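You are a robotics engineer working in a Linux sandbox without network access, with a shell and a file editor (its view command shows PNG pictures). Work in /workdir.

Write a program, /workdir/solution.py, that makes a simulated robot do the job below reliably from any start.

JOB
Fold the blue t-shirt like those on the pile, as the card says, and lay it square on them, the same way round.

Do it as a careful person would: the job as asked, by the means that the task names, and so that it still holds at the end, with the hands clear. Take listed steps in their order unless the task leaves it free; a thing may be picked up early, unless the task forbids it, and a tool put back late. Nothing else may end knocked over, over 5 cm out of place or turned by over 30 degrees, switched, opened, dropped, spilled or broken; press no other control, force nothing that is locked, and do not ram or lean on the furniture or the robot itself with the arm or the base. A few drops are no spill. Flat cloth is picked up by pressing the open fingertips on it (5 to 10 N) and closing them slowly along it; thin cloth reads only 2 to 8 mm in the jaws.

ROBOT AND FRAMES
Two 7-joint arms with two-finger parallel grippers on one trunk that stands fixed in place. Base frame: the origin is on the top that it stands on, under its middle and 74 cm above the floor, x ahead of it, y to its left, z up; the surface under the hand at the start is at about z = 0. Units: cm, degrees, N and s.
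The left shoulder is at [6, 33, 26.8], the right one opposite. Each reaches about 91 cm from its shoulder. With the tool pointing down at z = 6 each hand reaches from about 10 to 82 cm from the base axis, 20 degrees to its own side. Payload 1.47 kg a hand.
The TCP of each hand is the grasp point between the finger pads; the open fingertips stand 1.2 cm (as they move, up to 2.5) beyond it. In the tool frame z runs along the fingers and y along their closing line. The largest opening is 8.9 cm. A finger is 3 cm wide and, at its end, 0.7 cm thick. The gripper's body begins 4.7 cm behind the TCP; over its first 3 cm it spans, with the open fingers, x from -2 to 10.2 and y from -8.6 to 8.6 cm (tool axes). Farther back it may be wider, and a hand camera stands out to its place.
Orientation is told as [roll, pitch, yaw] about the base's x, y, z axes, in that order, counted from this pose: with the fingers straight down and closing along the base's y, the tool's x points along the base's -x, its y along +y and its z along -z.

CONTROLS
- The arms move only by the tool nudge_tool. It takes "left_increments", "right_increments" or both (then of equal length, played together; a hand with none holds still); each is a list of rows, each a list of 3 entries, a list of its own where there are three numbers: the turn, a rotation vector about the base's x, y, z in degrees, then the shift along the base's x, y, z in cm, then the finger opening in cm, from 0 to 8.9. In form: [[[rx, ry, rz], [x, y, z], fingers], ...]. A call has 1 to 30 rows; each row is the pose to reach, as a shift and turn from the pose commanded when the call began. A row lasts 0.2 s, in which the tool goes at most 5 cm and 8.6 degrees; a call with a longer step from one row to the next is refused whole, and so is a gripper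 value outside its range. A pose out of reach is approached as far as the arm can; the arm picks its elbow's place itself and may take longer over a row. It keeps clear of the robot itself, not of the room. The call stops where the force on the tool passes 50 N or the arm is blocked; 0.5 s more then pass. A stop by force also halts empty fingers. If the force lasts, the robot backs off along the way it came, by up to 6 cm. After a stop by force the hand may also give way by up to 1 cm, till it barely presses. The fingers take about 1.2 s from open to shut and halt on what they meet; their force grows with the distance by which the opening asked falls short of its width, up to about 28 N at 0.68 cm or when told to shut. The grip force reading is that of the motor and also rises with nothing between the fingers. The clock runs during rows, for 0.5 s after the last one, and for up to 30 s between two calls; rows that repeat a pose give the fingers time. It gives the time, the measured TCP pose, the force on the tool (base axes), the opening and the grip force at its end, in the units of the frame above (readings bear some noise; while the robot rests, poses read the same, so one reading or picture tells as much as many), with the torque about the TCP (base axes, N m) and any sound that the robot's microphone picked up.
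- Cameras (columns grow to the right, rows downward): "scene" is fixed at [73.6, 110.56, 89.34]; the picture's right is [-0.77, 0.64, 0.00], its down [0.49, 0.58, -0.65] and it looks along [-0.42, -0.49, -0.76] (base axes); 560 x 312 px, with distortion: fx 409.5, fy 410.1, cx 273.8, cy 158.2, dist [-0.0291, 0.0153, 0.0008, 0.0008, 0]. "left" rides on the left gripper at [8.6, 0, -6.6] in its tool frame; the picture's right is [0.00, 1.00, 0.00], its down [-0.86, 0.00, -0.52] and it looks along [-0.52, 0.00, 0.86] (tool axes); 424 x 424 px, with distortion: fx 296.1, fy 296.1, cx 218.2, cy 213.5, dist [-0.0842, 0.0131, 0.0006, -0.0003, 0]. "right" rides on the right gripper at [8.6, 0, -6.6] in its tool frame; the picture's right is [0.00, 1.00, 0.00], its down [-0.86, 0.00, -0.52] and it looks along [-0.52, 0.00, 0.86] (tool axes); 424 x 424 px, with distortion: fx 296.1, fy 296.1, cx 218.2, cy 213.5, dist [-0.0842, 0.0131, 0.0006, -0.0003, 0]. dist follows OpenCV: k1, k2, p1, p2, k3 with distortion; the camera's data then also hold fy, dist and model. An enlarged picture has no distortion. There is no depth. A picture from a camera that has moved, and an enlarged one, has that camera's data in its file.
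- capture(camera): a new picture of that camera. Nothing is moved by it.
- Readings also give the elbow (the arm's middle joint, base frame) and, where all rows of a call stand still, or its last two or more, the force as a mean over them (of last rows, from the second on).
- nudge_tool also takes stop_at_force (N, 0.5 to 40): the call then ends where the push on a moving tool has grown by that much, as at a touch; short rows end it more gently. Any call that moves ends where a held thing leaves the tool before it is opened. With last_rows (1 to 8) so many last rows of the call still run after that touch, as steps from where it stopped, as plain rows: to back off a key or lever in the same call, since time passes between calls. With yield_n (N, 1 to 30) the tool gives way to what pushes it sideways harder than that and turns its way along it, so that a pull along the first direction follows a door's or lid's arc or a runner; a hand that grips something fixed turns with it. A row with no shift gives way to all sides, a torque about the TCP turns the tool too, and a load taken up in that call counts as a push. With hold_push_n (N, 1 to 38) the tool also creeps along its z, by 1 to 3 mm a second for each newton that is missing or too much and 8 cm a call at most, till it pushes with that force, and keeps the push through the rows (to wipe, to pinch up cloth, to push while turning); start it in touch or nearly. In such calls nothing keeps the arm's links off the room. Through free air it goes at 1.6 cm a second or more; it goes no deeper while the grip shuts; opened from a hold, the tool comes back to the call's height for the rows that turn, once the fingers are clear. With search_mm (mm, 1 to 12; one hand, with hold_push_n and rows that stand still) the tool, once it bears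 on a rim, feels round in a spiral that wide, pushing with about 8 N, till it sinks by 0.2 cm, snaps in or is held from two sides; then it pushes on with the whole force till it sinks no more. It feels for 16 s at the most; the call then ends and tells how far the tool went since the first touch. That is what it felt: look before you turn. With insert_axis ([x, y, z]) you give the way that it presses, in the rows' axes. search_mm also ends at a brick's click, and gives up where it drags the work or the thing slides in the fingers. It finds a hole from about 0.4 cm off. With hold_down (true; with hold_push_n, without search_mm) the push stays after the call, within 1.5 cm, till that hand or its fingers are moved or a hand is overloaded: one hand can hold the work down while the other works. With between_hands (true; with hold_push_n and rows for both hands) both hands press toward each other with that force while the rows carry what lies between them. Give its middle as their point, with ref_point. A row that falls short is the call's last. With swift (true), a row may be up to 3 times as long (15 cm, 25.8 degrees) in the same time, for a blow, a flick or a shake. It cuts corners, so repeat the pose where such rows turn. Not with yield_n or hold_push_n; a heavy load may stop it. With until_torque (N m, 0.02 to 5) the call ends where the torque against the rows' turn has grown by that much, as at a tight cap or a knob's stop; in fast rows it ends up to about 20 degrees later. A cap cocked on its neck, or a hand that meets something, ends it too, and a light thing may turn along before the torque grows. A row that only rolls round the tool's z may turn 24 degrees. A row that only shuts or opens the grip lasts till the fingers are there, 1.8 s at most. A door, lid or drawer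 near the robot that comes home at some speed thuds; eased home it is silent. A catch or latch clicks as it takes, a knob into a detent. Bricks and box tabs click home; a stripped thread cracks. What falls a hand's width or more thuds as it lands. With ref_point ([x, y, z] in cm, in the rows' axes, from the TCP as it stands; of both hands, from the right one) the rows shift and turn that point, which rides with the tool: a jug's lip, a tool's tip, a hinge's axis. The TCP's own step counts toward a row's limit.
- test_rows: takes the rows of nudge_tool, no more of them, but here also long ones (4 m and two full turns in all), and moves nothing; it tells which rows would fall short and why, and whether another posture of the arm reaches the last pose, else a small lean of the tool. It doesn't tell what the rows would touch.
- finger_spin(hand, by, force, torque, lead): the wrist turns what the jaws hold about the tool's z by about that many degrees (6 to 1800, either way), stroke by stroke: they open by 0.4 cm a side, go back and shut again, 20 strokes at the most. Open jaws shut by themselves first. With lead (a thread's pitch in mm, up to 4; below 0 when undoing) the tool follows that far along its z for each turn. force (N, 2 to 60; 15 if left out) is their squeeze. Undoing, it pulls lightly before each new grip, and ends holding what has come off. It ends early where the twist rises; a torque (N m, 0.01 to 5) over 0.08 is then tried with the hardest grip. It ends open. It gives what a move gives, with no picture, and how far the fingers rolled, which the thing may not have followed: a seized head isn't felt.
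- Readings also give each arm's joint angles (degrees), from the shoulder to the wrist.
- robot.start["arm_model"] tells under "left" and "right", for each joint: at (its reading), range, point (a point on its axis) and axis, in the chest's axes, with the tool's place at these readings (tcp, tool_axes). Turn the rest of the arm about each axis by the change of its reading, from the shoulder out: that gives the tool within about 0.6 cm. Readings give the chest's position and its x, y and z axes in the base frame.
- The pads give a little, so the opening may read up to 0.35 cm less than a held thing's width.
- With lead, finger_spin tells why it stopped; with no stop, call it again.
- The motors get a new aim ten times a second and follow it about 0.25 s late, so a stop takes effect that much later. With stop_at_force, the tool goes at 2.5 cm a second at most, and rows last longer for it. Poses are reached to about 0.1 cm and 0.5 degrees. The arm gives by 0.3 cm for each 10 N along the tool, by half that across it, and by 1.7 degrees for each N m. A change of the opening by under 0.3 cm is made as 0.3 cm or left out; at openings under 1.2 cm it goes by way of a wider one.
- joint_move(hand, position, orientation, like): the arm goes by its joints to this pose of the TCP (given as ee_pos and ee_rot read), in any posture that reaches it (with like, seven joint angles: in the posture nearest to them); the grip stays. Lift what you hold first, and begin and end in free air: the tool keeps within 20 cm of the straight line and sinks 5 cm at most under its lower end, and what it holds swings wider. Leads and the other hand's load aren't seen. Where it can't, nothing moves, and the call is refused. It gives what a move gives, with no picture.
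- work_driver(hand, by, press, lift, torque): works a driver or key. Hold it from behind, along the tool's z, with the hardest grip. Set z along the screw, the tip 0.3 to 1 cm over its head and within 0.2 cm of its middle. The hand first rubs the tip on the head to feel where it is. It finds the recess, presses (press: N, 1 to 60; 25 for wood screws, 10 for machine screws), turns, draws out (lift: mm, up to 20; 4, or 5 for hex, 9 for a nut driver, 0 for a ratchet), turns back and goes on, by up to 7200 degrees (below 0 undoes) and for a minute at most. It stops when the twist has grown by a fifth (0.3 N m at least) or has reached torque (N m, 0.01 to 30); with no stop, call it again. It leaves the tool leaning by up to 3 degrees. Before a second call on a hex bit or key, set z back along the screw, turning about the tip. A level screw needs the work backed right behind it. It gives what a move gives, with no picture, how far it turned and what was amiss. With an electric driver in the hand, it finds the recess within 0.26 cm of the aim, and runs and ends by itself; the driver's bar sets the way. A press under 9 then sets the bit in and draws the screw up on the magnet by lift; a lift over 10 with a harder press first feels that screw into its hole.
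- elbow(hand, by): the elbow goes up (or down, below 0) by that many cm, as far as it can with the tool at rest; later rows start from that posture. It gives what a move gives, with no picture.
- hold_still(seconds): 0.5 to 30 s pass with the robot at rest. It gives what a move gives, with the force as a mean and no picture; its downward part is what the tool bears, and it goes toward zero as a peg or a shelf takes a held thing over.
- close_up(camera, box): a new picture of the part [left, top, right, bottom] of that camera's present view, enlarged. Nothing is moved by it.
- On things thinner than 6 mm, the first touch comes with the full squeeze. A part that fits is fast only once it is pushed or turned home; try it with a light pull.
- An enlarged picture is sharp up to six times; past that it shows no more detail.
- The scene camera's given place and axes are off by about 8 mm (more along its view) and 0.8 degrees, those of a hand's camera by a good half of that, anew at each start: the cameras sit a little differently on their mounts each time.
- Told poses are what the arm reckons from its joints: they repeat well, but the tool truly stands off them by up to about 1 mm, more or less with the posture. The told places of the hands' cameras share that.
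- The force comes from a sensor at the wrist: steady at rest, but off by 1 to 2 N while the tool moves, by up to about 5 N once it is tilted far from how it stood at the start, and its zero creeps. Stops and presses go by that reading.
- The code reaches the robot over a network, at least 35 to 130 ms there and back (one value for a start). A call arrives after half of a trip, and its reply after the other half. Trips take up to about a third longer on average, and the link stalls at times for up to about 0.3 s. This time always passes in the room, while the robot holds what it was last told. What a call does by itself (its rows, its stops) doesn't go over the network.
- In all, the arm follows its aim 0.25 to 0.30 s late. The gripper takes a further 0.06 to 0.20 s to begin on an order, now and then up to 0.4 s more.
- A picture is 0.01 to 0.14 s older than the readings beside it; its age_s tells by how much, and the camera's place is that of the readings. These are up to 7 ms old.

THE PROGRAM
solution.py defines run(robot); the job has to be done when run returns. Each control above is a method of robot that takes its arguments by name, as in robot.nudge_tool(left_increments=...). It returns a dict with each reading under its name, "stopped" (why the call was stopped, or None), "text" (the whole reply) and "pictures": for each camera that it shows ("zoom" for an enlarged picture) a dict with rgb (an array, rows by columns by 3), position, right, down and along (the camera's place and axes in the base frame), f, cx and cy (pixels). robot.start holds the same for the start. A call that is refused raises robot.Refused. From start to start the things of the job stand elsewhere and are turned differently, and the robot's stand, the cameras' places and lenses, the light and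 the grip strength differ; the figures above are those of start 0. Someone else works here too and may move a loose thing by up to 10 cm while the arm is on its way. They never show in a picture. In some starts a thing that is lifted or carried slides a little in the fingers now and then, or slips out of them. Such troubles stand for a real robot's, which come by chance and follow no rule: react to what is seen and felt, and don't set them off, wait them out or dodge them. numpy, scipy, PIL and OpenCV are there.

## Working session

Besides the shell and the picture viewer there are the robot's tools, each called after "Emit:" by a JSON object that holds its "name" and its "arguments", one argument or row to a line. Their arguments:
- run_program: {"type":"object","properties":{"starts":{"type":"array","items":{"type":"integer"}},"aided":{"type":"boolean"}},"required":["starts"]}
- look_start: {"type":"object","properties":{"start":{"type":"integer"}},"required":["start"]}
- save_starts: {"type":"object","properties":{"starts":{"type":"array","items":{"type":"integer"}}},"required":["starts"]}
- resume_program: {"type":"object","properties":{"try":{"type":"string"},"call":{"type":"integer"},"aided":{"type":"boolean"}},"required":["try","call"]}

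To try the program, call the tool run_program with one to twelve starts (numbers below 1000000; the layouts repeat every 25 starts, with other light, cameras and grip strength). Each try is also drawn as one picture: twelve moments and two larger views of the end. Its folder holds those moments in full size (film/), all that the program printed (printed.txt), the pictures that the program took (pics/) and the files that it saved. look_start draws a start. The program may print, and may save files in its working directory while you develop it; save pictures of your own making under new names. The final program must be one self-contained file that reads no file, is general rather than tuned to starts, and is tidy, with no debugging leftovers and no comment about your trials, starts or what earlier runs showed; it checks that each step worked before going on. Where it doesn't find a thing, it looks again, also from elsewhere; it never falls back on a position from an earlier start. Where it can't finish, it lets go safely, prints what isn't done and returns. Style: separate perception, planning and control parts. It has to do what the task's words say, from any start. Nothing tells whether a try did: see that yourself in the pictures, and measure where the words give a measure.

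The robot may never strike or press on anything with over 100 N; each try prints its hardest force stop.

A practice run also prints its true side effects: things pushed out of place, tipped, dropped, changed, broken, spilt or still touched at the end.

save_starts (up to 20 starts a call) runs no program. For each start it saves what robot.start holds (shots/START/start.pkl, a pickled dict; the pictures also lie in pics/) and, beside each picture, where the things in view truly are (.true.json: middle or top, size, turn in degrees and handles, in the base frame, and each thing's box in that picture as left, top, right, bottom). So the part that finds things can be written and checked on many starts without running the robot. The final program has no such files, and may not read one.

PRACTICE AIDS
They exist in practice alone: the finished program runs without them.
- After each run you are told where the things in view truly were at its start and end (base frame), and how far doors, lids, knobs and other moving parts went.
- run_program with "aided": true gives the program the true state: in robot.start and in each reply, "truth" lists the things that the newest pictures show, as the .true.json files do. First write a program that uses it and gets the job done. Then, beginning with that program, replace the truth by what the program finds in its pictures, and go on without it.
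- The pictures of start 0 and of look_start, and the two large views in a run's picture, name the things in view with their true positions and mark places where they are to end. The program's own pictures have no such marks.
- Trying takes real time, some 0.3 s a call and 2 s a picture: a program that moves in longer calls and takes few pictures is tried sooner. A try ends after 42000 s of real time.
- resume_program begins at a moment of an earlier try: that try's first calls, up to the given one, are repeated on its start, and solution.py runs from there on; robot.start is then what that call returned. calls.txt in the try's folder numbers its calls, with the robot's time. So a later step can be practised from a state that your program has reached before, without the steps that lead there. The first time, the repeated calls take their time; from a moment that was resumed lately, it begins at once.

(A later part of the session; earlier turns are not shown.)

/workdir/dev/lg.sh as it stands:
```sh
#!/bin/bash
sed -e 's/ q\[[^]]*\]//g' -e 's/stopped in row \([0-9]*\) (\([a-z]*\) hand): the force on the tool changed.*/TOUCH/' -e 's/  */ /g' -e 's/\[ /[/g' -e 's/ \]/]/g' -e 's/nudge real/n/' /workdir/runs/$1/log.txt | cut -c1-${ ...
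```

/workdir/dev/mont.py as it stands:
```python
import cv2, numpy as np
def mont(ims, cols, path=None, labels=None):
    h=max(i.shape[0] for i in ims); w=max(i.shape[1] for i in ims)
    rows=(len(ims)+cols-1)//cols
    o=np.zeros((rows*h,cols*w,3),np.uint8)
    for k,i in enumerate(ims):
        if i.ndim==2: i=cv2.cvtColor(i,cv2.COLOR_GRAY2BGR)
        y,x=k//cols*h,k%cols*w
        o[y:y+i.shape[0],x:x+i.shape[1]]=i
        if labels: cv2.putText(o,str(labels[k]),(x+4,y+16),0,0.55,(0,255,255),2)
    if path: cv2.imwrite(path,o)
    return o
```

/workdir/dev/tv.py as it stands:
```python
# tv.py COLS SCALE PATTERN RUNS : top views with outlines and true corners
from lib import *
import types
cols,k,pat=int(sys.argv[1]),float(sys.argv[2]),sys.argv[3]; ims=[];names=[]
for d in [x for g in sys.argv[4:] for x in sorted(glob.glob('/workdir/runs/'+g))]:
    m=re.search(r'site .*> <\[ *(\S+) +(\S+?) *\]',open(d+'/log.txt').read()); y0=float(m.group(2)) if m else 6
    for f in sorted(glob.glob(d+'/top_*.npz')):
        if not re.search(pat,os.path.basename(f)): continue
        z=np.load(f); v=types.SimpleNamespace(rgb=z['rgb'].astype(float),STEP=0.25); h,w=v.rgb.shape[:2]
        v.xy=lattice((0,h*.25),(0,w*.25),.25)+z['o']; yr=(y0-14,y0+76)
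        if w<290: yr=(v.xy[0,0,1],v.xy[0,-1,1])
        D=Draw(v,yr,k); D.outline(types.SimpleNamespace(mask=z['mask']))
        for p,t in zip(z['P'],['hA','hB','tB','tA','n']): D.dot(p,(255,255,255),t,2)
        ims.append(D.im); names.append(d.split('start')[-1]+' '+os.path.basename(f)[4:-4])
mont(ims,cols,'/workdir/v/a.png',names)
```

```bash
cd /workdir; for s in 1 15; do echo "=== $s"; dev/lg.sh 028_start$s 170 | grep -v "^#[0-9]* \(n\|joint\)" | tail -32; done; python dev/tv.py 4 4 'drape|lay_out' '028_start1' '028_start15' '028_start10' '028_start21'
```

```text
=== 1
>> pinch (l:Aim([24.3 47.9 0.] y6))
>> spread ()
 = spread 66.9
>> drape (66.9)
#42 pic right TRUTH [-4.7 57.1 0.2] [6.6 78.3 8.6] [35. 58.5 0.1] [9. 10.9 1.6] [20.1 24.7 0.2] open 0.48 top 11.3 PILE [24.1 92.6] -1.1
 = find_shoulder <[21.8 24.] 48.6 >
>> pinch (r:Aim([27.5 39. 0.] y139))
>> spread ()
 = spread 56.7
 = take_by_side 56.7
>> lay_out (55.7 6.5)
#53 pic left TRUTH [31.1 55.5 1.] [8.9 70.8 1.7] [20.5 21.5 1.2] [42.6 25.8 -8.4] [17. 9.3 0.2] open 0.61 top 6.3 
 = find_collar (<[17.3 7.8] 5.8 > 0.6)
!! lay_out Trouble('the shirt does not lie open')
!! open_out Trouble('the shirt does not lie open')
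; st=prof(j.fold_outer_sleeve(st)); j.fold_across(st); parcel=j.turn_round()
 ~~~~~~~~~~^^
 File "solution.py", line 1246, in g
 try: r=f(*a,**k)
 ~^^^^^^^^
 File "solution.py", line 1105, in open_out
 shirt = self.turn_over(self.lay_out(min(span - 1, 63), 6.5))
 ~~~~~~~~~~~~^^^^^^^^^^^^^^^^^^^^^^^^
 File "solution.py", line 1246, in g
 try: r=f(*a,**k)
 ~^^^^^^^^
 File "solution.py", line 1085, in lay_out
 raise Trouble("the shirt does not lie open")
<run_path>.Trouble: the shirt does not lie open

#54 pic scene TRUTH [31.1 55.5 1.] [8.9 70.8 1.7] [20.5 21.5 1.2] [42.6 25.8 -8.4] [17. 9.3 0.2] open 0.61 top 6.3 
END Mon Jan 4 00:36:24 2027
=== 15
>> pinch (l:Aim([49.2 44. 0.] y0) r:Aim([17.1 -6.6 0.] y-18))
>> spread ()
 = spread 75.0
>> drape (75.0)
#51 pic right TRUTH [25.4 36.8 0.6] [15.8 69.2 7.3] [35.5 46.6 0.5] [18.4 -4.8 3.3] [23.9 11.8 0.2] open 0.32 top 10.5 PILE [33.3 74.2] -0.3
 = find_shoulder <[25.5 10.6] 55.6 >
>> pinch (r:Aim([29.3 26.1 0.] y146))
>> spread ()
 = spread 58.9
 = take_by_side 58.9
>> lay_out (57.9 6.5)
#61 pic left TRUTH [37.9 53.2 1.2] [27.7 51.4 0.5] [30.7 5.9 1.1] [53.1 4.4 -10.9] [27.8 -9.9 0.2] open 0.6 top 6.5 
 = find_collar (<[28.4 -11.1] 4.0 > 0.5)
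!! lay_out Trouble('the shirt does not lie open')
!! open_out Trouble('the shirt does not lie open')
; st=prof(j.fold_outer_sleeve(st)); j.fold_across(st); parcel=j.turn_round()
 ~~~~~~~~~~^^
 File "solution.py", line 1246, in g
 try: r=f(*a,**k)
 ~^^^^^^^^
 File "solution.py", line 1105, in open_out
 shirt = self.turn_over(self.lay_out(min(span - 1, 63), 6.5))
 ~~~~~~~~~~~~^^^^^^^^^^^^^^^^^^^^^^^^
 File "solution.py", line 1246, in g
 try: r=f(*a,**k)
 ~^^^^^^^^
 File "solution.py", line 1085, in lay_out
 raise Trouble("the shirt does not lie open")
<run_path>.Trouble: the shirt does not lie open

#62 pic scene TRUTH [37.9 53.2 1.2] [27.7 51.4 0.5] [30.7 5.9 1.1] [53.1 4.4 -10.9] [27.8 -9.9 0.2] open 0.6 top 6.5 
END Mon Jan 4 00:47:02 2027
```

View /workdir/v/a.png

```text
read_image /workdir/v/a.png failed: ret.returncode=1, ret.stderr=b'convert: the picture is 5520x3456 pixels; each side may be at most 4096\n'
```

```bash
cd /workdir; python dev/tv.py 4 1.25 'drape|lay_out' '028_start1' '028_start15' '028_start10' '028_start21'
```

```text
(no output)
```

View /workdir/v/a.png

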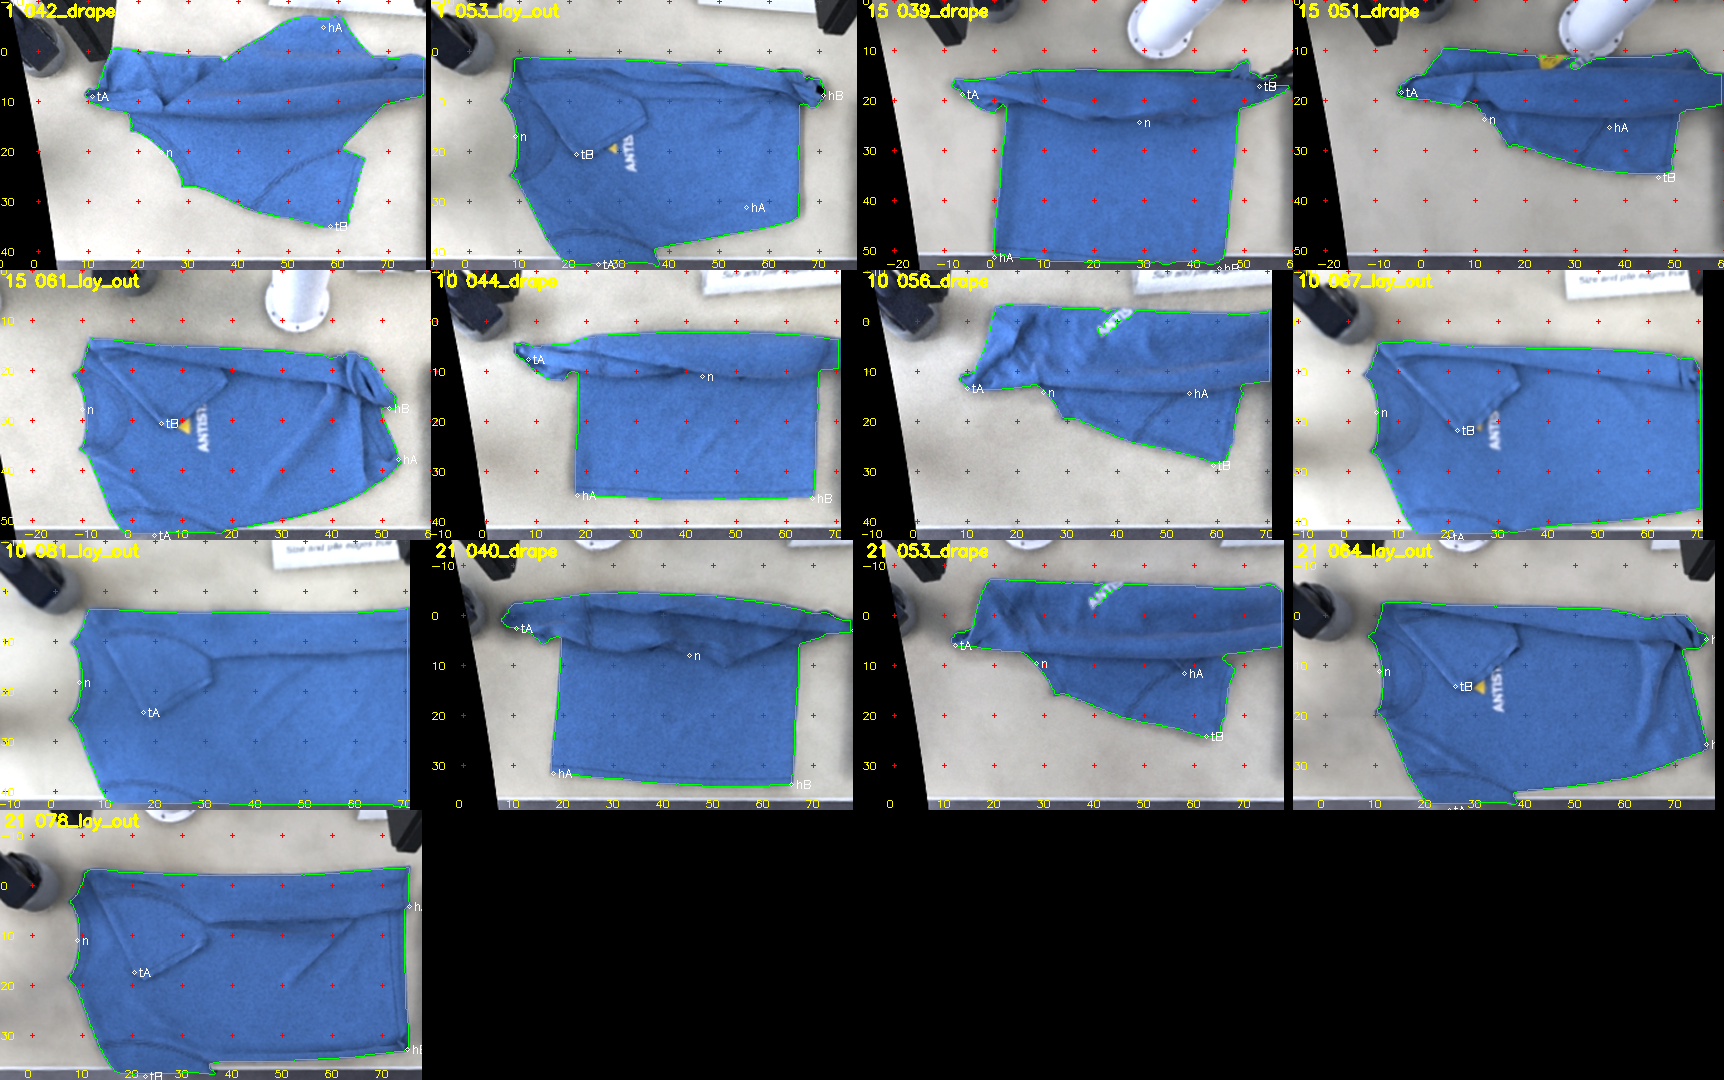

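```bash
cd /workdir; sed -i 's/yr=(y0-14,y0+76)/yr=(y0-10,y0+80)/' dev/tv.py; for s in 10 21; do echo "=== $s"; dev/lg.sh 028_start$s 190 | grep -v "^#[0-9]* \(n\|joint\)" | sed -n '/>> lay_out/,$p' | grep -v "pic scene"; done; python dev/tv.py 4 1.25 'fold_|turn_round|check|bare' '028_start10' '028_start21'
```

```text
=== 10
>> lay_out (62.2 6.5)
#67 pic left TRUTH [36.9 72.6 1.4] [10.8 72. 1.9] [21.8 21.9 1.4] [43.1 20.2 -11.4] [18.2 5.6 0.2] open 0.66 top 3.7 
 = find_collar (<[18.5 4.2] 3.8 > 0.7)
 = lay_out <[18.5 4.2] 3.5 >
>> turn_over (<[18.5 4.2] 3.5 >)
>> pinch (l:Aim([28.7 68.4 0.] y94) r:Aim([33.3 10.8 0.] y94))
>> spread (57.8)
 = spread 61.4
>> lay_out (60.4 0.0)
#81 pic left TRUTH [11.4 72. 1.9] [42.6 72.4 0.] [44.8 18.8 -10.8] [24.1 17.6 0.8] [18.2 4.9 0.2] open 0.75 top 2.2 
 = find_collar (<[18. 3.4] -1.8 > 0.7)
 = lay_out <[18. 3.4] -1.0 >
 = turn_over <[18. 3.4] -1.0 >
 = open_out <[18. 3.4] -1.0 >
 frame <[18. 3.4] -1.0 > miss 0.7 len 67.0 corner [23.6 67.3]
 inner [14.5 14.5 14.2 14. 14.5 14.5 14.5 14.5 14.5 15.2]
 outer [21.1 24. 24. 24. 23.8 24. 23.8 23.8 23.8 23.5]
 width [35.6 38.5 38.2 38. 38.2 38.5 38.2 38.2 38.2 38.8]
>> fold_outer_side (<[18. 3.4] -1.0 >)
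>> pinch (l:Aim([39. 68.5 0.] y89) r:Aim([39. 15. 0.] y89))
#89 pic left TRUTH [12.5 72.2 1.9] [30. 71.6 1.5] [42.5 18.2 0.7] [25.3 18. 0.8] [19.4 5.2 0.2] open 0.59 top 4.0 
 = find_collar (<[18.9 4.] -0.5 > 0.4)
 = fold_outer_side <[18.9 4.] 0.4 >
 frame <[18.9 4.] 0.4 > miss 0.4 len 66.375 corner 
 inner [14. 13.8 13.4 13.2 13.5 13.2 13. 13. 13. 13.5]
 outer [15.8 20.2 23.9 20.6 15.4 15.2 14.5 14. 13.5 13.]
 width [29.8 34. 37.2 33.9 28.9 28.5 27.5 27. 26.5 26.5]
>> fold_outer_sleeve (<[18.9 4.] 0.4 >)
>> pinch (r:Aim([39. 21.2 0.] y90))
#97 pic left TRUTH [12.6 72.1 1.9] [23.4 70.8 3.] [16.5 21.3 1.8] [25.3 17.9 0.8] [19.4 5.2 0.2] open 0.53 top 3.8 
 = find_collar (<[19.2 3.9] -1.0 > 0.3)
 = fold_outer_sleeve <[19.2 3.9] 0.5 >
 frame <[19.2 3.9] 0.5 > miss 0.3 len 66.5 corner 
 inner [14.2 14. 13.5 13.5 13.5 13.5 13.2 13.2 13. 13.2]
 outer [13. 13.2 13.2 13. 13.5 13.2 13.5 13.5 13.5 13.2]
 width [27.2 27.2 26.8 26.5 27. 26.8 26.8 26.8 26.5 26.5]
>> fold_across (<[19.2 3.9] 0.5 >)
 = folding_line <[19.7 0.] 1.0 >
>> pinch (l:Aim([6.5 8.5 0.] y1) r:Aim([30.7 7.6 0.] y1) 0.3)
>> turn_round ()
#113 pic left TRUTH [10.9 53.8 0.7] [20.1 53.5 1.7] [22.7 43.6 1.5] [21.6 49.1 2.1] [20.2 58.7 0.2] open 0.28 top 4.0 
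>> slide (right (<[17.4 42.] -88.1 [35.3 29.6]> <[18.3 37.] -83.6 > <[18.3 37.] -56.2 > <[18.3 37.] -28.9 > <[18.3 37.] -1.6 > <[23.3 8.] 3.0 >) (3 -2))
#123 pic left TRUTH [11.4 2.7 0.8] [12.4 11.6 1.7] [22.5 13.4 1.4] [16.8 12.9 1.8] [7.1 12.4 0.2] open 0.28 top 3.8 
 = turn_round <[23.5 8.6] -1.7 [35.6 29.6]>
>> slide_pile (<[24.6 44.] -1.7 >)
#126 pic left TRUTH [11.4 2.7 0.8] [12.4 11.6 1.7] [22.5 13.4 1.4] [16.8 12.9 1.8] [7.1 12.4 0.2] open 0.28 top 3.8 
 = find_pile <[21.7 87.2] -0.5 >
>> slide (left (<[21.7 87.2] -0.5 > <[24.6 44.] -1.7 >) (-0.5 -3))
#132 pic left TRUTH [11.4 2.7 0.8] [12.4 11.6 1.7] [22.5 13.4 1.4] [16.8 12.9 1.8] [7.1 12.4 0.2] open 0.28 top 3.8 
 = find_pile <[24.9 44.6] -1.0 >
#134 pic left TRUTH [11.4 2.7 0.8] [12.4 11.6 1.7] [22.5 13.4 1.4] [16.8 12.9 1.8] [7.1 12.4 0.2] open 0.28 top 3.8 
>> stack (<[23.5 8.6] -1.7 [35.6 29.6]>)
>> pinch (l:Aim([14.8 21. 0.8] y-2) r:Aim([39.1 20.5 0.8] y-2) 0.4)
pile <[24.9 44.6] -1.0 >
#145 pic left TRUTH [17.6 31.7 4.6] [18.3 40. 4.9] [25.8 45.6 5.5] [21.3 42.4 4.9] [9.7 46.3 4.1] open 0.31 top 8.7 
 = placed_on <[27.2 42.6] 7.8 >
>> push_pile_home ()
#150 pic left TRUTH [14.3 42.9 4.6] [16.4 51. 4.9] [24.7 55.1 5.5] [19.7 52.7 4.9] [9.1 58.6 4.1] open 0.31 top 8.7 
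 = find_pile <[23.9 56.7] -8.5 >
#154 pic left TRUTH [15.1 41. 4.6] [16.6 49.2 4.9] [24.6 53.9 5.5] [19.8 51.3 4.9] [8.8 56.4 4.1] open 0.31 top 8.7 
 = find_pile <[23.7 55.4] -4.5 >
#157 pic left TRUTH [11.5 39.8 4.6] [12.9 48.1 4.9] [20.8 53. 5.5] [16. 50.3 4.9] [4.8 55.2 4.1] open 0.31 top 8.7 
 = find_pile <[19.4 54.3] -2.8 >
END Mon Jan 4 01:14:14 2027
=== 21
>> lay_out (62.9 6.5)
#64 pic left TRUTH [25.7 76.1 0.2] [4.7 76.2 0.2] [14.1 25.9 1.2] [38.8 24.6 -9.4] [11.2 10.7 0.2] open 0.65 top 4.5 
 = find_collar (<[11.6 9.4] 4.8 > 0.4)
 = lay_out <[11.6 9.4] 6.7 >
>> turn_over (<[11.6 9.4] 6.7 >)
>> pinch (l:Aim([18.7 72.4 0.] y97) r:Aim([26.3 16.3 0.] y97))
>> spread (56.6)
 = spread 62.2
>> lay_out (60.6 0.0)
#78 pic left TRUTH [4.2 75.2 0.4] [32.7 75. 1.4] [38.1 22.5 -8.7] [17.3 20.3 0.9] [10.8 8.8 0.2] open 0.73 top 2.2 
 = find_collar (<[10.6 7.4] -1.2 > 0.4)
 = lay_out <[10.6 7.4] 1.3 >
 = turn_over <[10.6 7.4] 1.3 >
 = open_out <[10.6 7.4] 1.3 >
 frame <[10.6 7.4] 1.3 > miss 0.4 len 67.0 corner [23.4 66.7]
 inner [13.8 13.2 12.8 12.5 12. 11.8 11.8 11.8 12. 12.2]
 outer [22.9 27. 27.2 27. 25. 25.2 25.2 25.2 24.8 24.5]
 width [36.6 40.2 40. 39.5 37. 37. 37. 37. 36.8 36.8]
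>> fold_outer_side (<[10.6 7.4] 1.3 >)
>> pinch (l:Aim([31. 72.7 0.] y91) r:Aim([32.8 19.9 0.] y91))
#87 pic left TRUTH [5.2 75.2 0.5] [21.8 74.4 2.2] [32.9 20. 0.4] [18.3 20.5 1.] [11.7 9. 0.2] open 0.59 top 3.4 
 = find_collar (<[11.7 7.9] -0.5 > 0.4)
 = fold_outer_side <[11.7 7.9] -0.1 >
 frame <[11.7 7.9] -0.1 > miss 0.4 len 66.75 corner 
 inner [13.8 13.5 13.2 13. 12.8 13. 13.2 13.5 13.8 14.1]
 outer [14.2 19.8 21.4 18.6 15. 15.5 15.2 15.2 14.8 14.]
 width [28. 33.2 34.6 31.6 27.8 28.5 28.5 28.8 28.5 28.1]
>> fold_outer_sleeve (<[11.7 7.9] -0.1 >)
>> pinch (r:Aim([32.8 23.2 0.] y90))
#95 pic left TRUTH [5.2 75.2 0.5] [18. 73.8 1.7] [7.7 21.8 2.4] [18.2 20.6 0.8] [11.7 9. 0.2] open 0.53 top 3.8 
 = find_collar (<[11.7 7.9] -0.5 > 0.4)
 = fold_outer_sleeve <[11.7 7.9] 0.3 >
 frame <[11.7 7.9] 0.3 > miss 0.4 len 66.625 corner 
 inner [13.8 13.5 13.2 13. 12.8 12.8 12.8 13. 13.2 13.5]
 outer [14.5 14.5 14.2 13.8 13.5 13.8 14. 14. 13.8 13.5]
 width [28.2 28. 27.5 26.8 26.2 26.5 26.8 27. 27. 27.]
>> fold_across (<[11.7 7.9] 0.3 >)
 = folding_line <[12.1 6.3] 0.6 >
>> pinch (l:Aim([-0.7 12.4 0.] y0) r:Aim([24.8 12.2 0.] y0) 0.3)
>> turn_round ()
#112 pic left TRUTH [4.1 59.5 0.5] [16.5 58.5 0.8] [17.2 52.2 1.3] [2.5 57. 1.1] [11.9 66.2 0.2] open 0.3 top 3.9 
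>> slide (right (<[11.5 48.7] -86.9 [35.9 29.4]> <[13.4 40.] -82.3 > <[13.4 40.] -54.4 > <[13.4 40.] -26.5 > <[13.4 40.] 1.4 > <[18.4 16.] 6.0 >) (3 -2))
#121 pic left TRUTH [7.7 9.3 0.5] [9.2 21.6 0.8] [15.5 22.1 1.2] [10. 7.5 1.1] [1.1 17.4 0.2] open 0.3 top 3.7 
>> slide (right (<[18.5 16.2] 0.6 [35.9 29.7]> <[18.4 16.] 6.0 >) (3 -2))
#127 pic left TRUTH [8.1 8.5 0.5] [9.1 21.1 0.8] [15.3 21.8 1.2] [10.5 6.8 1.1] [1.3 16.5 0.2] open 0.3 top 3.7 
 = turn_round <[18.5 15.9] 2.1 [36.2 29.9]>
>> slide_pile (<[17.2 51.4] 2.1 >)
#130 pic left TRUTH [8.1 8.5 0.5] [9.1 21.1 0.8] [15.3 21.8 1.2] [10.5 6.8 1.1] [1.3 16.5 0.2] open 0.3 top 3.7 
 = find_pile <[15. 93.9] -4.4 >
>> slide (left (<[15. 93.9] -4.4 > <[17.2 51.4] 2.1 >) (-0.5 -3))
#137 pic left TRUTH [8.1 8.5 0.5] [9.1 21.1 0.8] [15.3 21.8 1.2] [10.5 6.8 1.1] [1.3 16.5 0.2] open 0.3 top 3.7 
 = find_pile <[17.2 52.3] 2.4 >
#139 pic left TRUTH [8.1 8.5 0.5] [9.1 21.1 0.8] [15.3 21.8 1.2] [10.5 6.8 1.1] [1.3 16.5 0.2] open 0.3 top 3.7 
>> stack (<[18.5 15.9] 2.1 [36.2 29.9]>)
>> pinch (l:Aim([9.8 28.2 0.8] y2) r:Aim([33.5 28.9 0.8] y2) 0.4)
pile <[17.2 52.3] 2.4 >
#150 pic left TRUTH [7.5 44.7 4.4] [7.8 58. 4.5] [14.4 58. 5.2] [10.2 42.6 4.9] [0.8 52.9 4.1] open 0.31 top 7.7 
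 = placed_on <[17.7 52.6] 3.5 >
>> push_pile_home ()
#155 pic left TRUTH [3.9 70.6 4.4] [4. 83.9 4.5] [10.7 84. 5.2] [6.6 68.6 4.9] [-3.1 78.6 4.1] open 0.31 top 7.7 
 = find_pile <[12.7 79.] 4.1 >
END Mon Jan 4 01:15:53 2027
```

View /workdir/v/a.png

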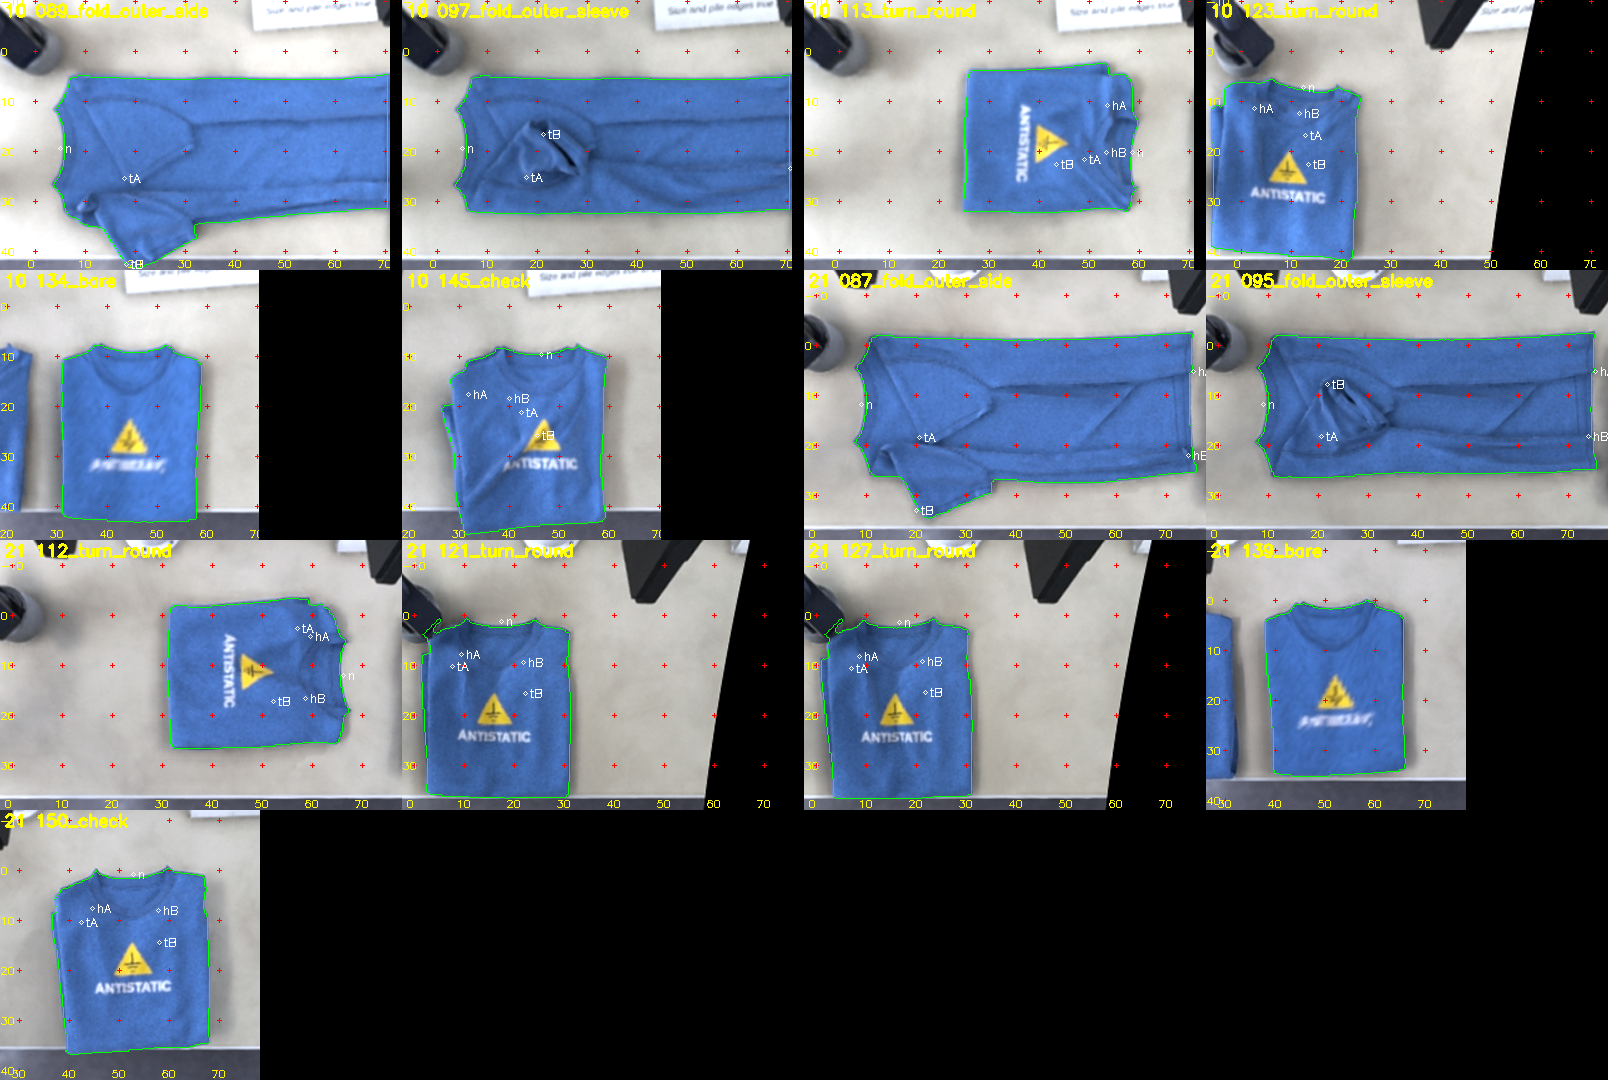

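```bash
cd /workdir; ls runs/028_start21/film; python - <<'E'
import cv2,glob,sys
sys.path.insert(0,'dev')
from mont import mont
ims=[];n=[]
for s in (21,10):
    fs=sorted(glob.glob(f'runs/028_start{s}/pics/*_scene.png'))[-5:]+sorted(glob.glob(f'runs/028_start{s}/pics/*_left.png'))[-1:]
    for f in fs: ims.append(cv2.convertScaleAbs(cv2.imread(f),alpha=1.3)); n.append(f[5:])
mont(ims,3,'v/b.png',n)
E
for s in 10 21; do dev/lg.sh 028_start$s 190 | sed -n '/>> fold_across/,/>> turn_round/p;/>> stack/,/>> push/p' | grep -v " pic "; done
```

```text
00_0s.png
01_29s.png
02_62s.png
03_89s.png
04_117s.png
05_150s.png
06_181s.png
07_215s.png
08_272s.png
09_325s.png
10_403s.png
11_432s.png
>> fold_across (<[19.2 3.9] 0.5 >)
 = folding_line <[19.7 0.] 1.0 >
>> pinch (l:Aim([6.5 8.5 0.] y1) r:Aim([30.7 7.6 0.] y1) 0.3)
#98 n 6 t=267.9 | l [6.5 8.4 2.2] F[-0. 0.4 -0.1] o3.81 | r [30.7 7.5 2.2] F[0.1 0.2 0.1] o3.77 
#99 n 20 t=269.6 | l [6.6 8.6 0.4] F[-0.5 0.5 2.6] o3.81 TOUCH
#100 n 20 t=271.4 | r [30.8 7.6 0.4] F[-0.1 -0.5 2.4] o3.77 TOUCH
#101 n 31 t=273.2 | l [6.8 8.4 0.4] F[-0.4 0.4 7.3] o0.3 | r [30.8 7.8 0.4] F[-0.6 0.8 6.1] o0.41 
#102 n 23 t=274.5 | l [6.4 8.7 0.6] F[-0.1 0.4 0.4] o3.77 
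#103 n 15 t=275.5 | l [7.3 9. 2.2] F[-0.1 0.4 0.] o3.81 
#104 n 32 t=277.2 | l [7.5 9. 0.4] F[0.5 0.9 2.9] o3.81 TOUCH
#105 n 73 t=280.2 | l [7.7 8.9 0.4] F[-0.6 1.2 9.6] o0.41 
#106 n 52 t=283.4 | l [6.9 0.5 16.7] F[-0. 0.3 -0.2] o0.37 | r [32.2 -0.3 16.9] F[-0.4 0.5 -0.4] o0.37 
#108 n 85 t=289.0 | l [6.4 53.6 2.1] F[0.1 0.4 1.3] o0.37 | r [31.2 55. 2.2] F[-0.8 0.1 0.9] o0.33 
#110 n 28 t=292.0 | l [6.3 58.3 13.9] F[-0.4 0.4 -0.4] o2.44 | r [31.2 60. 13.9] F[0.4 0.4 -0.1] o2.52 
>> turn_round ()
>> stack (<[23.5 8.6] -1.7 [35.6 29.6]>)
>> pinch (l:Aim([14.8 21. 0.8] y-2) r:Aim([39.1 20.5 0.8] y-2) 0.4)
#135 n 10 t=359.7 | l [14.8 21. 3.1] F[-0.4 0.2 0.] o4.44 | r [39.2 20.5 2.9] F[-0.4 0.2 -0.6] o4.44 
#136 n 21 t=361.8 | l [15. 21. 0.6] F[0.1 0.3 3.2] o4.48 TOUCH
#137 n 25 t=363.8 | r [39.1 20.7 0.5] F[0.6 0.1 2.7] o4.48 TOUCH
#138 n 39 t=366.1 | l [15.2 21. 0.8] F[0.7 1.6 8.1] o0.63 | r [39.2 20.8 0.7] F[0.4 -1.1 9.8] o0.7 
#139 n 44 t=369.5 | l [15.2 40.8 18.6] F[0.6 0. -0.5] o0.48 | r [39.7 40.3 18.5] F[-0.9 -0.2 -1.2] o0.63 
#141 n 47 t=373.1 | l [15.9 55.4 6.1] F[0.8 -0.2 0.2] o0.48 | r [40.3 55.1 6.2] F[-0.3 -0.4 0.2] o0.59 
#143 n 21 t=374.9 | l [16. 56.9 18.1] F[-0.1 0.4 -0.4] o2.48 | r [40.3 56.9 18.2] F[0.5 -0.1 0.1] o2.52 
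pile <[24.9 44.6] -1.0 >
#144 n 4 t=379.9 | l [24.8 44.5 52.] F[-0. 0.4 0.2] o8.88 | r [58.6 -14.9 34.8] F[0.2 -0.2 -0.3] o8.88 
 = placed_on <[27.2 42.6] 7.8 >
>> push_pile_home ()
>> fold_across (<[11.7 7.9] 0.3 >)
 = folding_line <[12.1 6.3] 0.6 >
>> pinch (l:Aim([-0.7 12.4 0.] y0) r:Aim([24.8 12.2 0.] y0) 0.3)
#96 n 6 t=277.9 | l [-0.7 12.4 2.2] F[-0.3 0.4 1.5] o3.8 | r [24.8 12.2 2.2] F[-0.1 0.2 -0.1] o3.8 
#97 n 27 t=281.1 | l [-0.6 12.3 0.4] F[-0.1 0.2 2.7] o3.8 TOUCH
#98 n 24 t=283.0 | r [24.8 12.3 0.4] F[-0.4 -0.5 3.6] o3.8 TOUCH
#99 n 100 t=288.8 | l [-0.5 12.3 0.5] F[0.1 1.7 6.4] o0.29 | r [24.8 12.5 0.4] F[-0.4 0.7 8.] o0.68 
#100 n 28 t=290.2 | l [-0.8 12.4 0.6] F[-0.6 0.1 1.2] o3.8 
#101 n 17 t=291.3 | l [0.3 12.8 2.2] F[-0.2 0.4 0.5] o3.8 
#102 n 27 t=293.1 | l [0.3 12.8 0.4] F[0. 0.1 3.3] o3.8 TOUCH
#103 n 31 t=294.9 | l [0.3 12.9 0.4] F[0.1 1.7 7.7] o0.36 
#104 n 41 t=297.8 | l [-1.1 6.3 16.8] F[0.1 0.4 -0.1] o0.32 | r [25.2 6.3 16.9] F[-1.1 0.1 0.7] o0.59 
#106 n 87 t=304.5 | l [-1.5 59.7 1.9] F[-0.1 0.4 0.9] o0.32 | r [24.6 60.2 2.1] F[-0.6 -0.2 1.2] o0.59 
#108 n 30 t=307.0 | l [-1.6 64.7 14.] F[-0.6 0.1 0.3] o2.52 | r [24.6 65.3 14.1] F[0.3 -0. -0.2] o2.48 
>> turn_round ()
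>> stack (<[18.5 15.9] 2.1 [36.2 29.9]>)
>> pinch (l:Aim([9.8 28.2 0.8] y2) r:Aim([33.5 28.9 0.8] y2) 0.4)
#140 n 6 t=392.9 | l [9.8 28.2 3.] F[0. 0.6 0.8] o4.45 | r [33.4 29. 3.] F[-0.2 -0.1 -0.2] o4.52 
#141 n 21 t=395.0 | l [9.9 28.1 0.4] F[0.2 0.8 3.6] o4.48 TOUCH
#142 n 25 t=397.2 | r [33.5 29.1 0.5] F[-0.5 0.2 2.8] o4.52 TOUCH
#143 n 41 t=399.6 | l [10.1 28.1 0.7] F[-0.4 -1.7 13.1] o0.85 | r [33.5 29.1 0.7] F[-1.5 -1.3 10.5] o0.79 
#144 n 57 t=402.9 | l [8.7 48.2 18.5] F[0.7 -0.3 0.1] o0.72 | r [32.7 48.8 18.5] F[-0.8 -0.4 -0.4] o0.65 
#146 n 45 t=405.8 | l [8.5 63. 6.1] F[-0.7 -0.6 1.2] o0.72 | r [32.1 63.9 6.3] F[-0.7 -0.4 1.3] o0.65 
#148 n 27 t=408.4 | l [8.5 64.4 18.] F[-0.3 0.7 0.3] o2.52 | r [32.2 65.4 17.8] F[0.2 -0.1 -0.2] o2.52 
pile <[17.2 52.3] 2.4 >
#149 n 3 t=413.5 | l [17.1 52.3 52.] F[-0.6 0.4 0.8] o8.87 | r [58.6 -15.2 35.] F[-0.4 0.3 0.1] o8.87 
 = placed_on <[17.7 52.6] 3.5 >
>> push_pile_home ()
```

View /workdir/v/b.png

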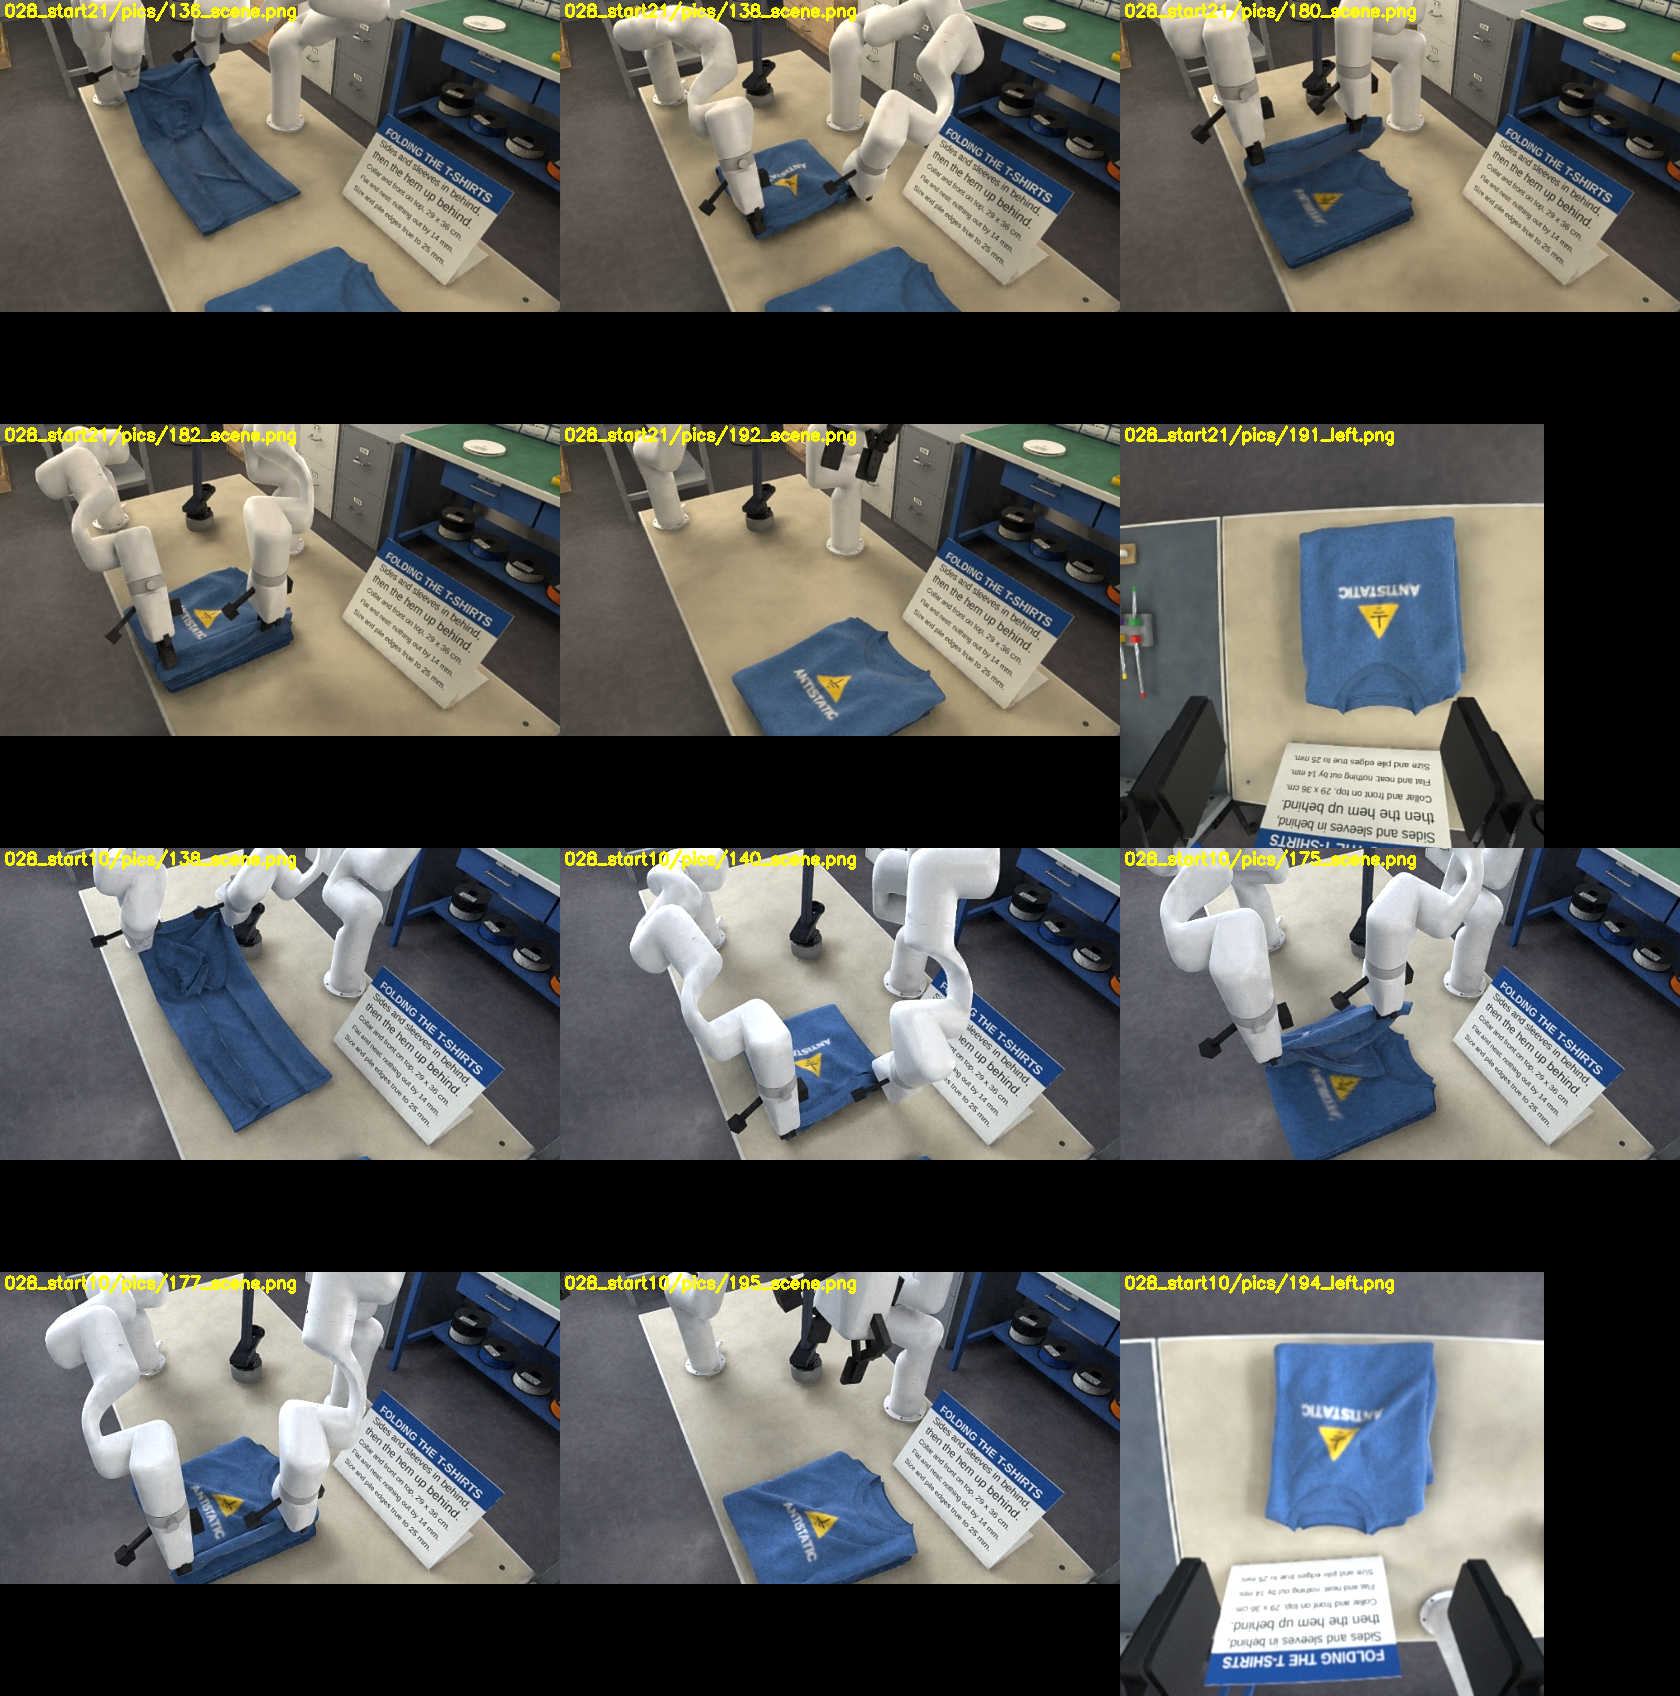

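```bash
cd /workdir; for r in 028_start10 028_start21 026_start13; do dev/lg.sh $r 150 | sed -n '/>> fold_outer_sleeve/,/>> slide/p;' | grep  " pic "; echo; done;  dev/lg.sh 026_start13 150 | grep -A22 ">> fold_across" | grep " pic \|folding\|o0\."; for d in runs/02[08]_* runs/019_*; do echo $d $(grep -E "= spread|= find_hem|= find_shoulder|>> lay_out" $d/log.txt | sed -e 's/ *= spread//' -e 's/ *= find_\([a-z]*\).*/\1/' -e 's/>> lay_out.*/LAY/' | tr '\n' ' '); done; python dev/tv.py 4 1.1 'lay_out|take_tail' '020_*' '028_start1' '028_start15'
```

```text
#97 pic left TRUTH [12.6 72.1 1.9] [23.4 70.8 3.] [16.5 21.3 1.8] [25.3 17.9 0.8] [19.4 5.2 0.2] open 0.53 top 3.8 
#107 pic scene TRUTH [10.1 54.2 1.9] [20.9 53.4 3.] [17.8 5.6 5.9] [23.6 2.2 8.6] [20.7 -1.8 17.8] open 0.45 top 19.2 
#109 pic scene TRUTH [10.9 54. 0.6] [20.1 53.6 1.8] [22.7 43.6 1.5] [21.6 49.3 2.1] [20.1 52.5 3.2] open 0.26 top 4.0 PILE [21.8 87.] -0.8
#113 pic left TRUTH [10.9 53.8 0.7] [20.1 53.5 1.7] [22.7 43.6 1.5] [21.6 49.1 2.1] [20.2 58.7 0.2] open 0.28 top 4.0 

#95 pic left TRUTH [5.2 75.2 0.5] [18. 73.8 1.7] [7.7 21.8 2.4] [18.2 20.6 0.8] [11.7 9. 0.2] open 0.53 top 3.8 
#105 pic scene TRUTH [4. 59.5 0.5] [17. 58.5 1.9] [8.3 11.5 8.4] [16.8 7.8 10.2] [12.5 3.3 18.1] open 0.47 top 19.8 
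#107 pic scene TRUTH [4. 59.4 0.3] [16.6 58.7 0.7] [17.2 52.2 1.3] [2.4 56.9 0.8] [12.3 57.5 4.] open 0.26 top 5.2 PILE [15. 93.4] -4.1
#112 pic left TRUTH [4.1 59.5 0.5] [16.5 58.5 0.8] [17.2 52.2 1.3] [2.5 57. 1.1] [11.9 66.2 0.2] open 0.3 top 3.9 


 = folding_line <[11.7 5.1] -2.3 >
#103 n 103 t=265.5 | l [-1. 13. 0.5] F[0.7 0.1 7.3] o0.4 | r [24.9 9.3 0.4] F[0.3 1.5 7.2] o0.68 
#104 n 48 t=268.9 | l [-1.9 7.3 16.8] F[1.6 0.4 0.8] o0.33 | r [25.3 2.8 16.8] F[-1.3 0.3 0.1] o0.53 
#105 pic scene TRUTH [9.9 60. 1.4] [22.9 57.7 1.1] [7.7 10.9 9.1] [14.3 9.1 6.6] [13.3 3.2 18.4] open 0.49 top 20.3 
#106 n 98 t=276.1 | l [0.3 58.5 2.] F[0.8 0. 1.8] o0.33 | r [27.3 60.6 2.] F[-1.1 -0.4 1.] o0.45 
#107 pic scene TRUTH [10.3 59.9 0.7] [22.7 57.6 0.7] [19.5 53.4 0.5] [10.9 54. 2.6] [15.8 57.5 3.2] open 0.28 top 5.3 PILE [12.4 90.6] 3.3
#111 pic left TRUTH [10.6 60. 0.8] [22.4 57.6 0.8] [19.4 53.4 0.5] [11.1 54. 2.6] [15.1 65.4 0.2] open 0.32 top 4.1 
runs/020_start0 67.2 hem 71.4 shoulder 63.1 LAY
runs/020_start10 68.8 hem 73.4
runs/020_start13 75.4 shoulder 62.6 LAY LAY
runs/020_start19 65.8 hem 70.4
runs/020_start23 60.5 hem 66.5 shoulder 60.8 LAY
runs/020_start3 60.9 76.2
runs/028_start1 66.9 shoulder 56.7 LAY
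runs/028_start10 69.3 hem 77.5 shoulder 63.2 LAY 61.4 LAY
runs/028_start15 60.0 hem 75.0 shoulder 58.9 LAY
runs/028_start21 65.7 hem shoulder 76.3 shoulder 63.9 LAY 62.2 LAY
runs/019_start10 68.8 69.6 hem 55.4 LAY
runs/019_start13 74.7 70.9 hem 54.8 LAY
runs/019_start16 61.9 hem 53.5 LAY
runs/019_start19 61.0 hem 53.5 LAY
runs/019_start23 72.5 68.2 hem 54.4 LAY 53.7 LAY
runs/019_start3 49.7 70.4 70.7
```

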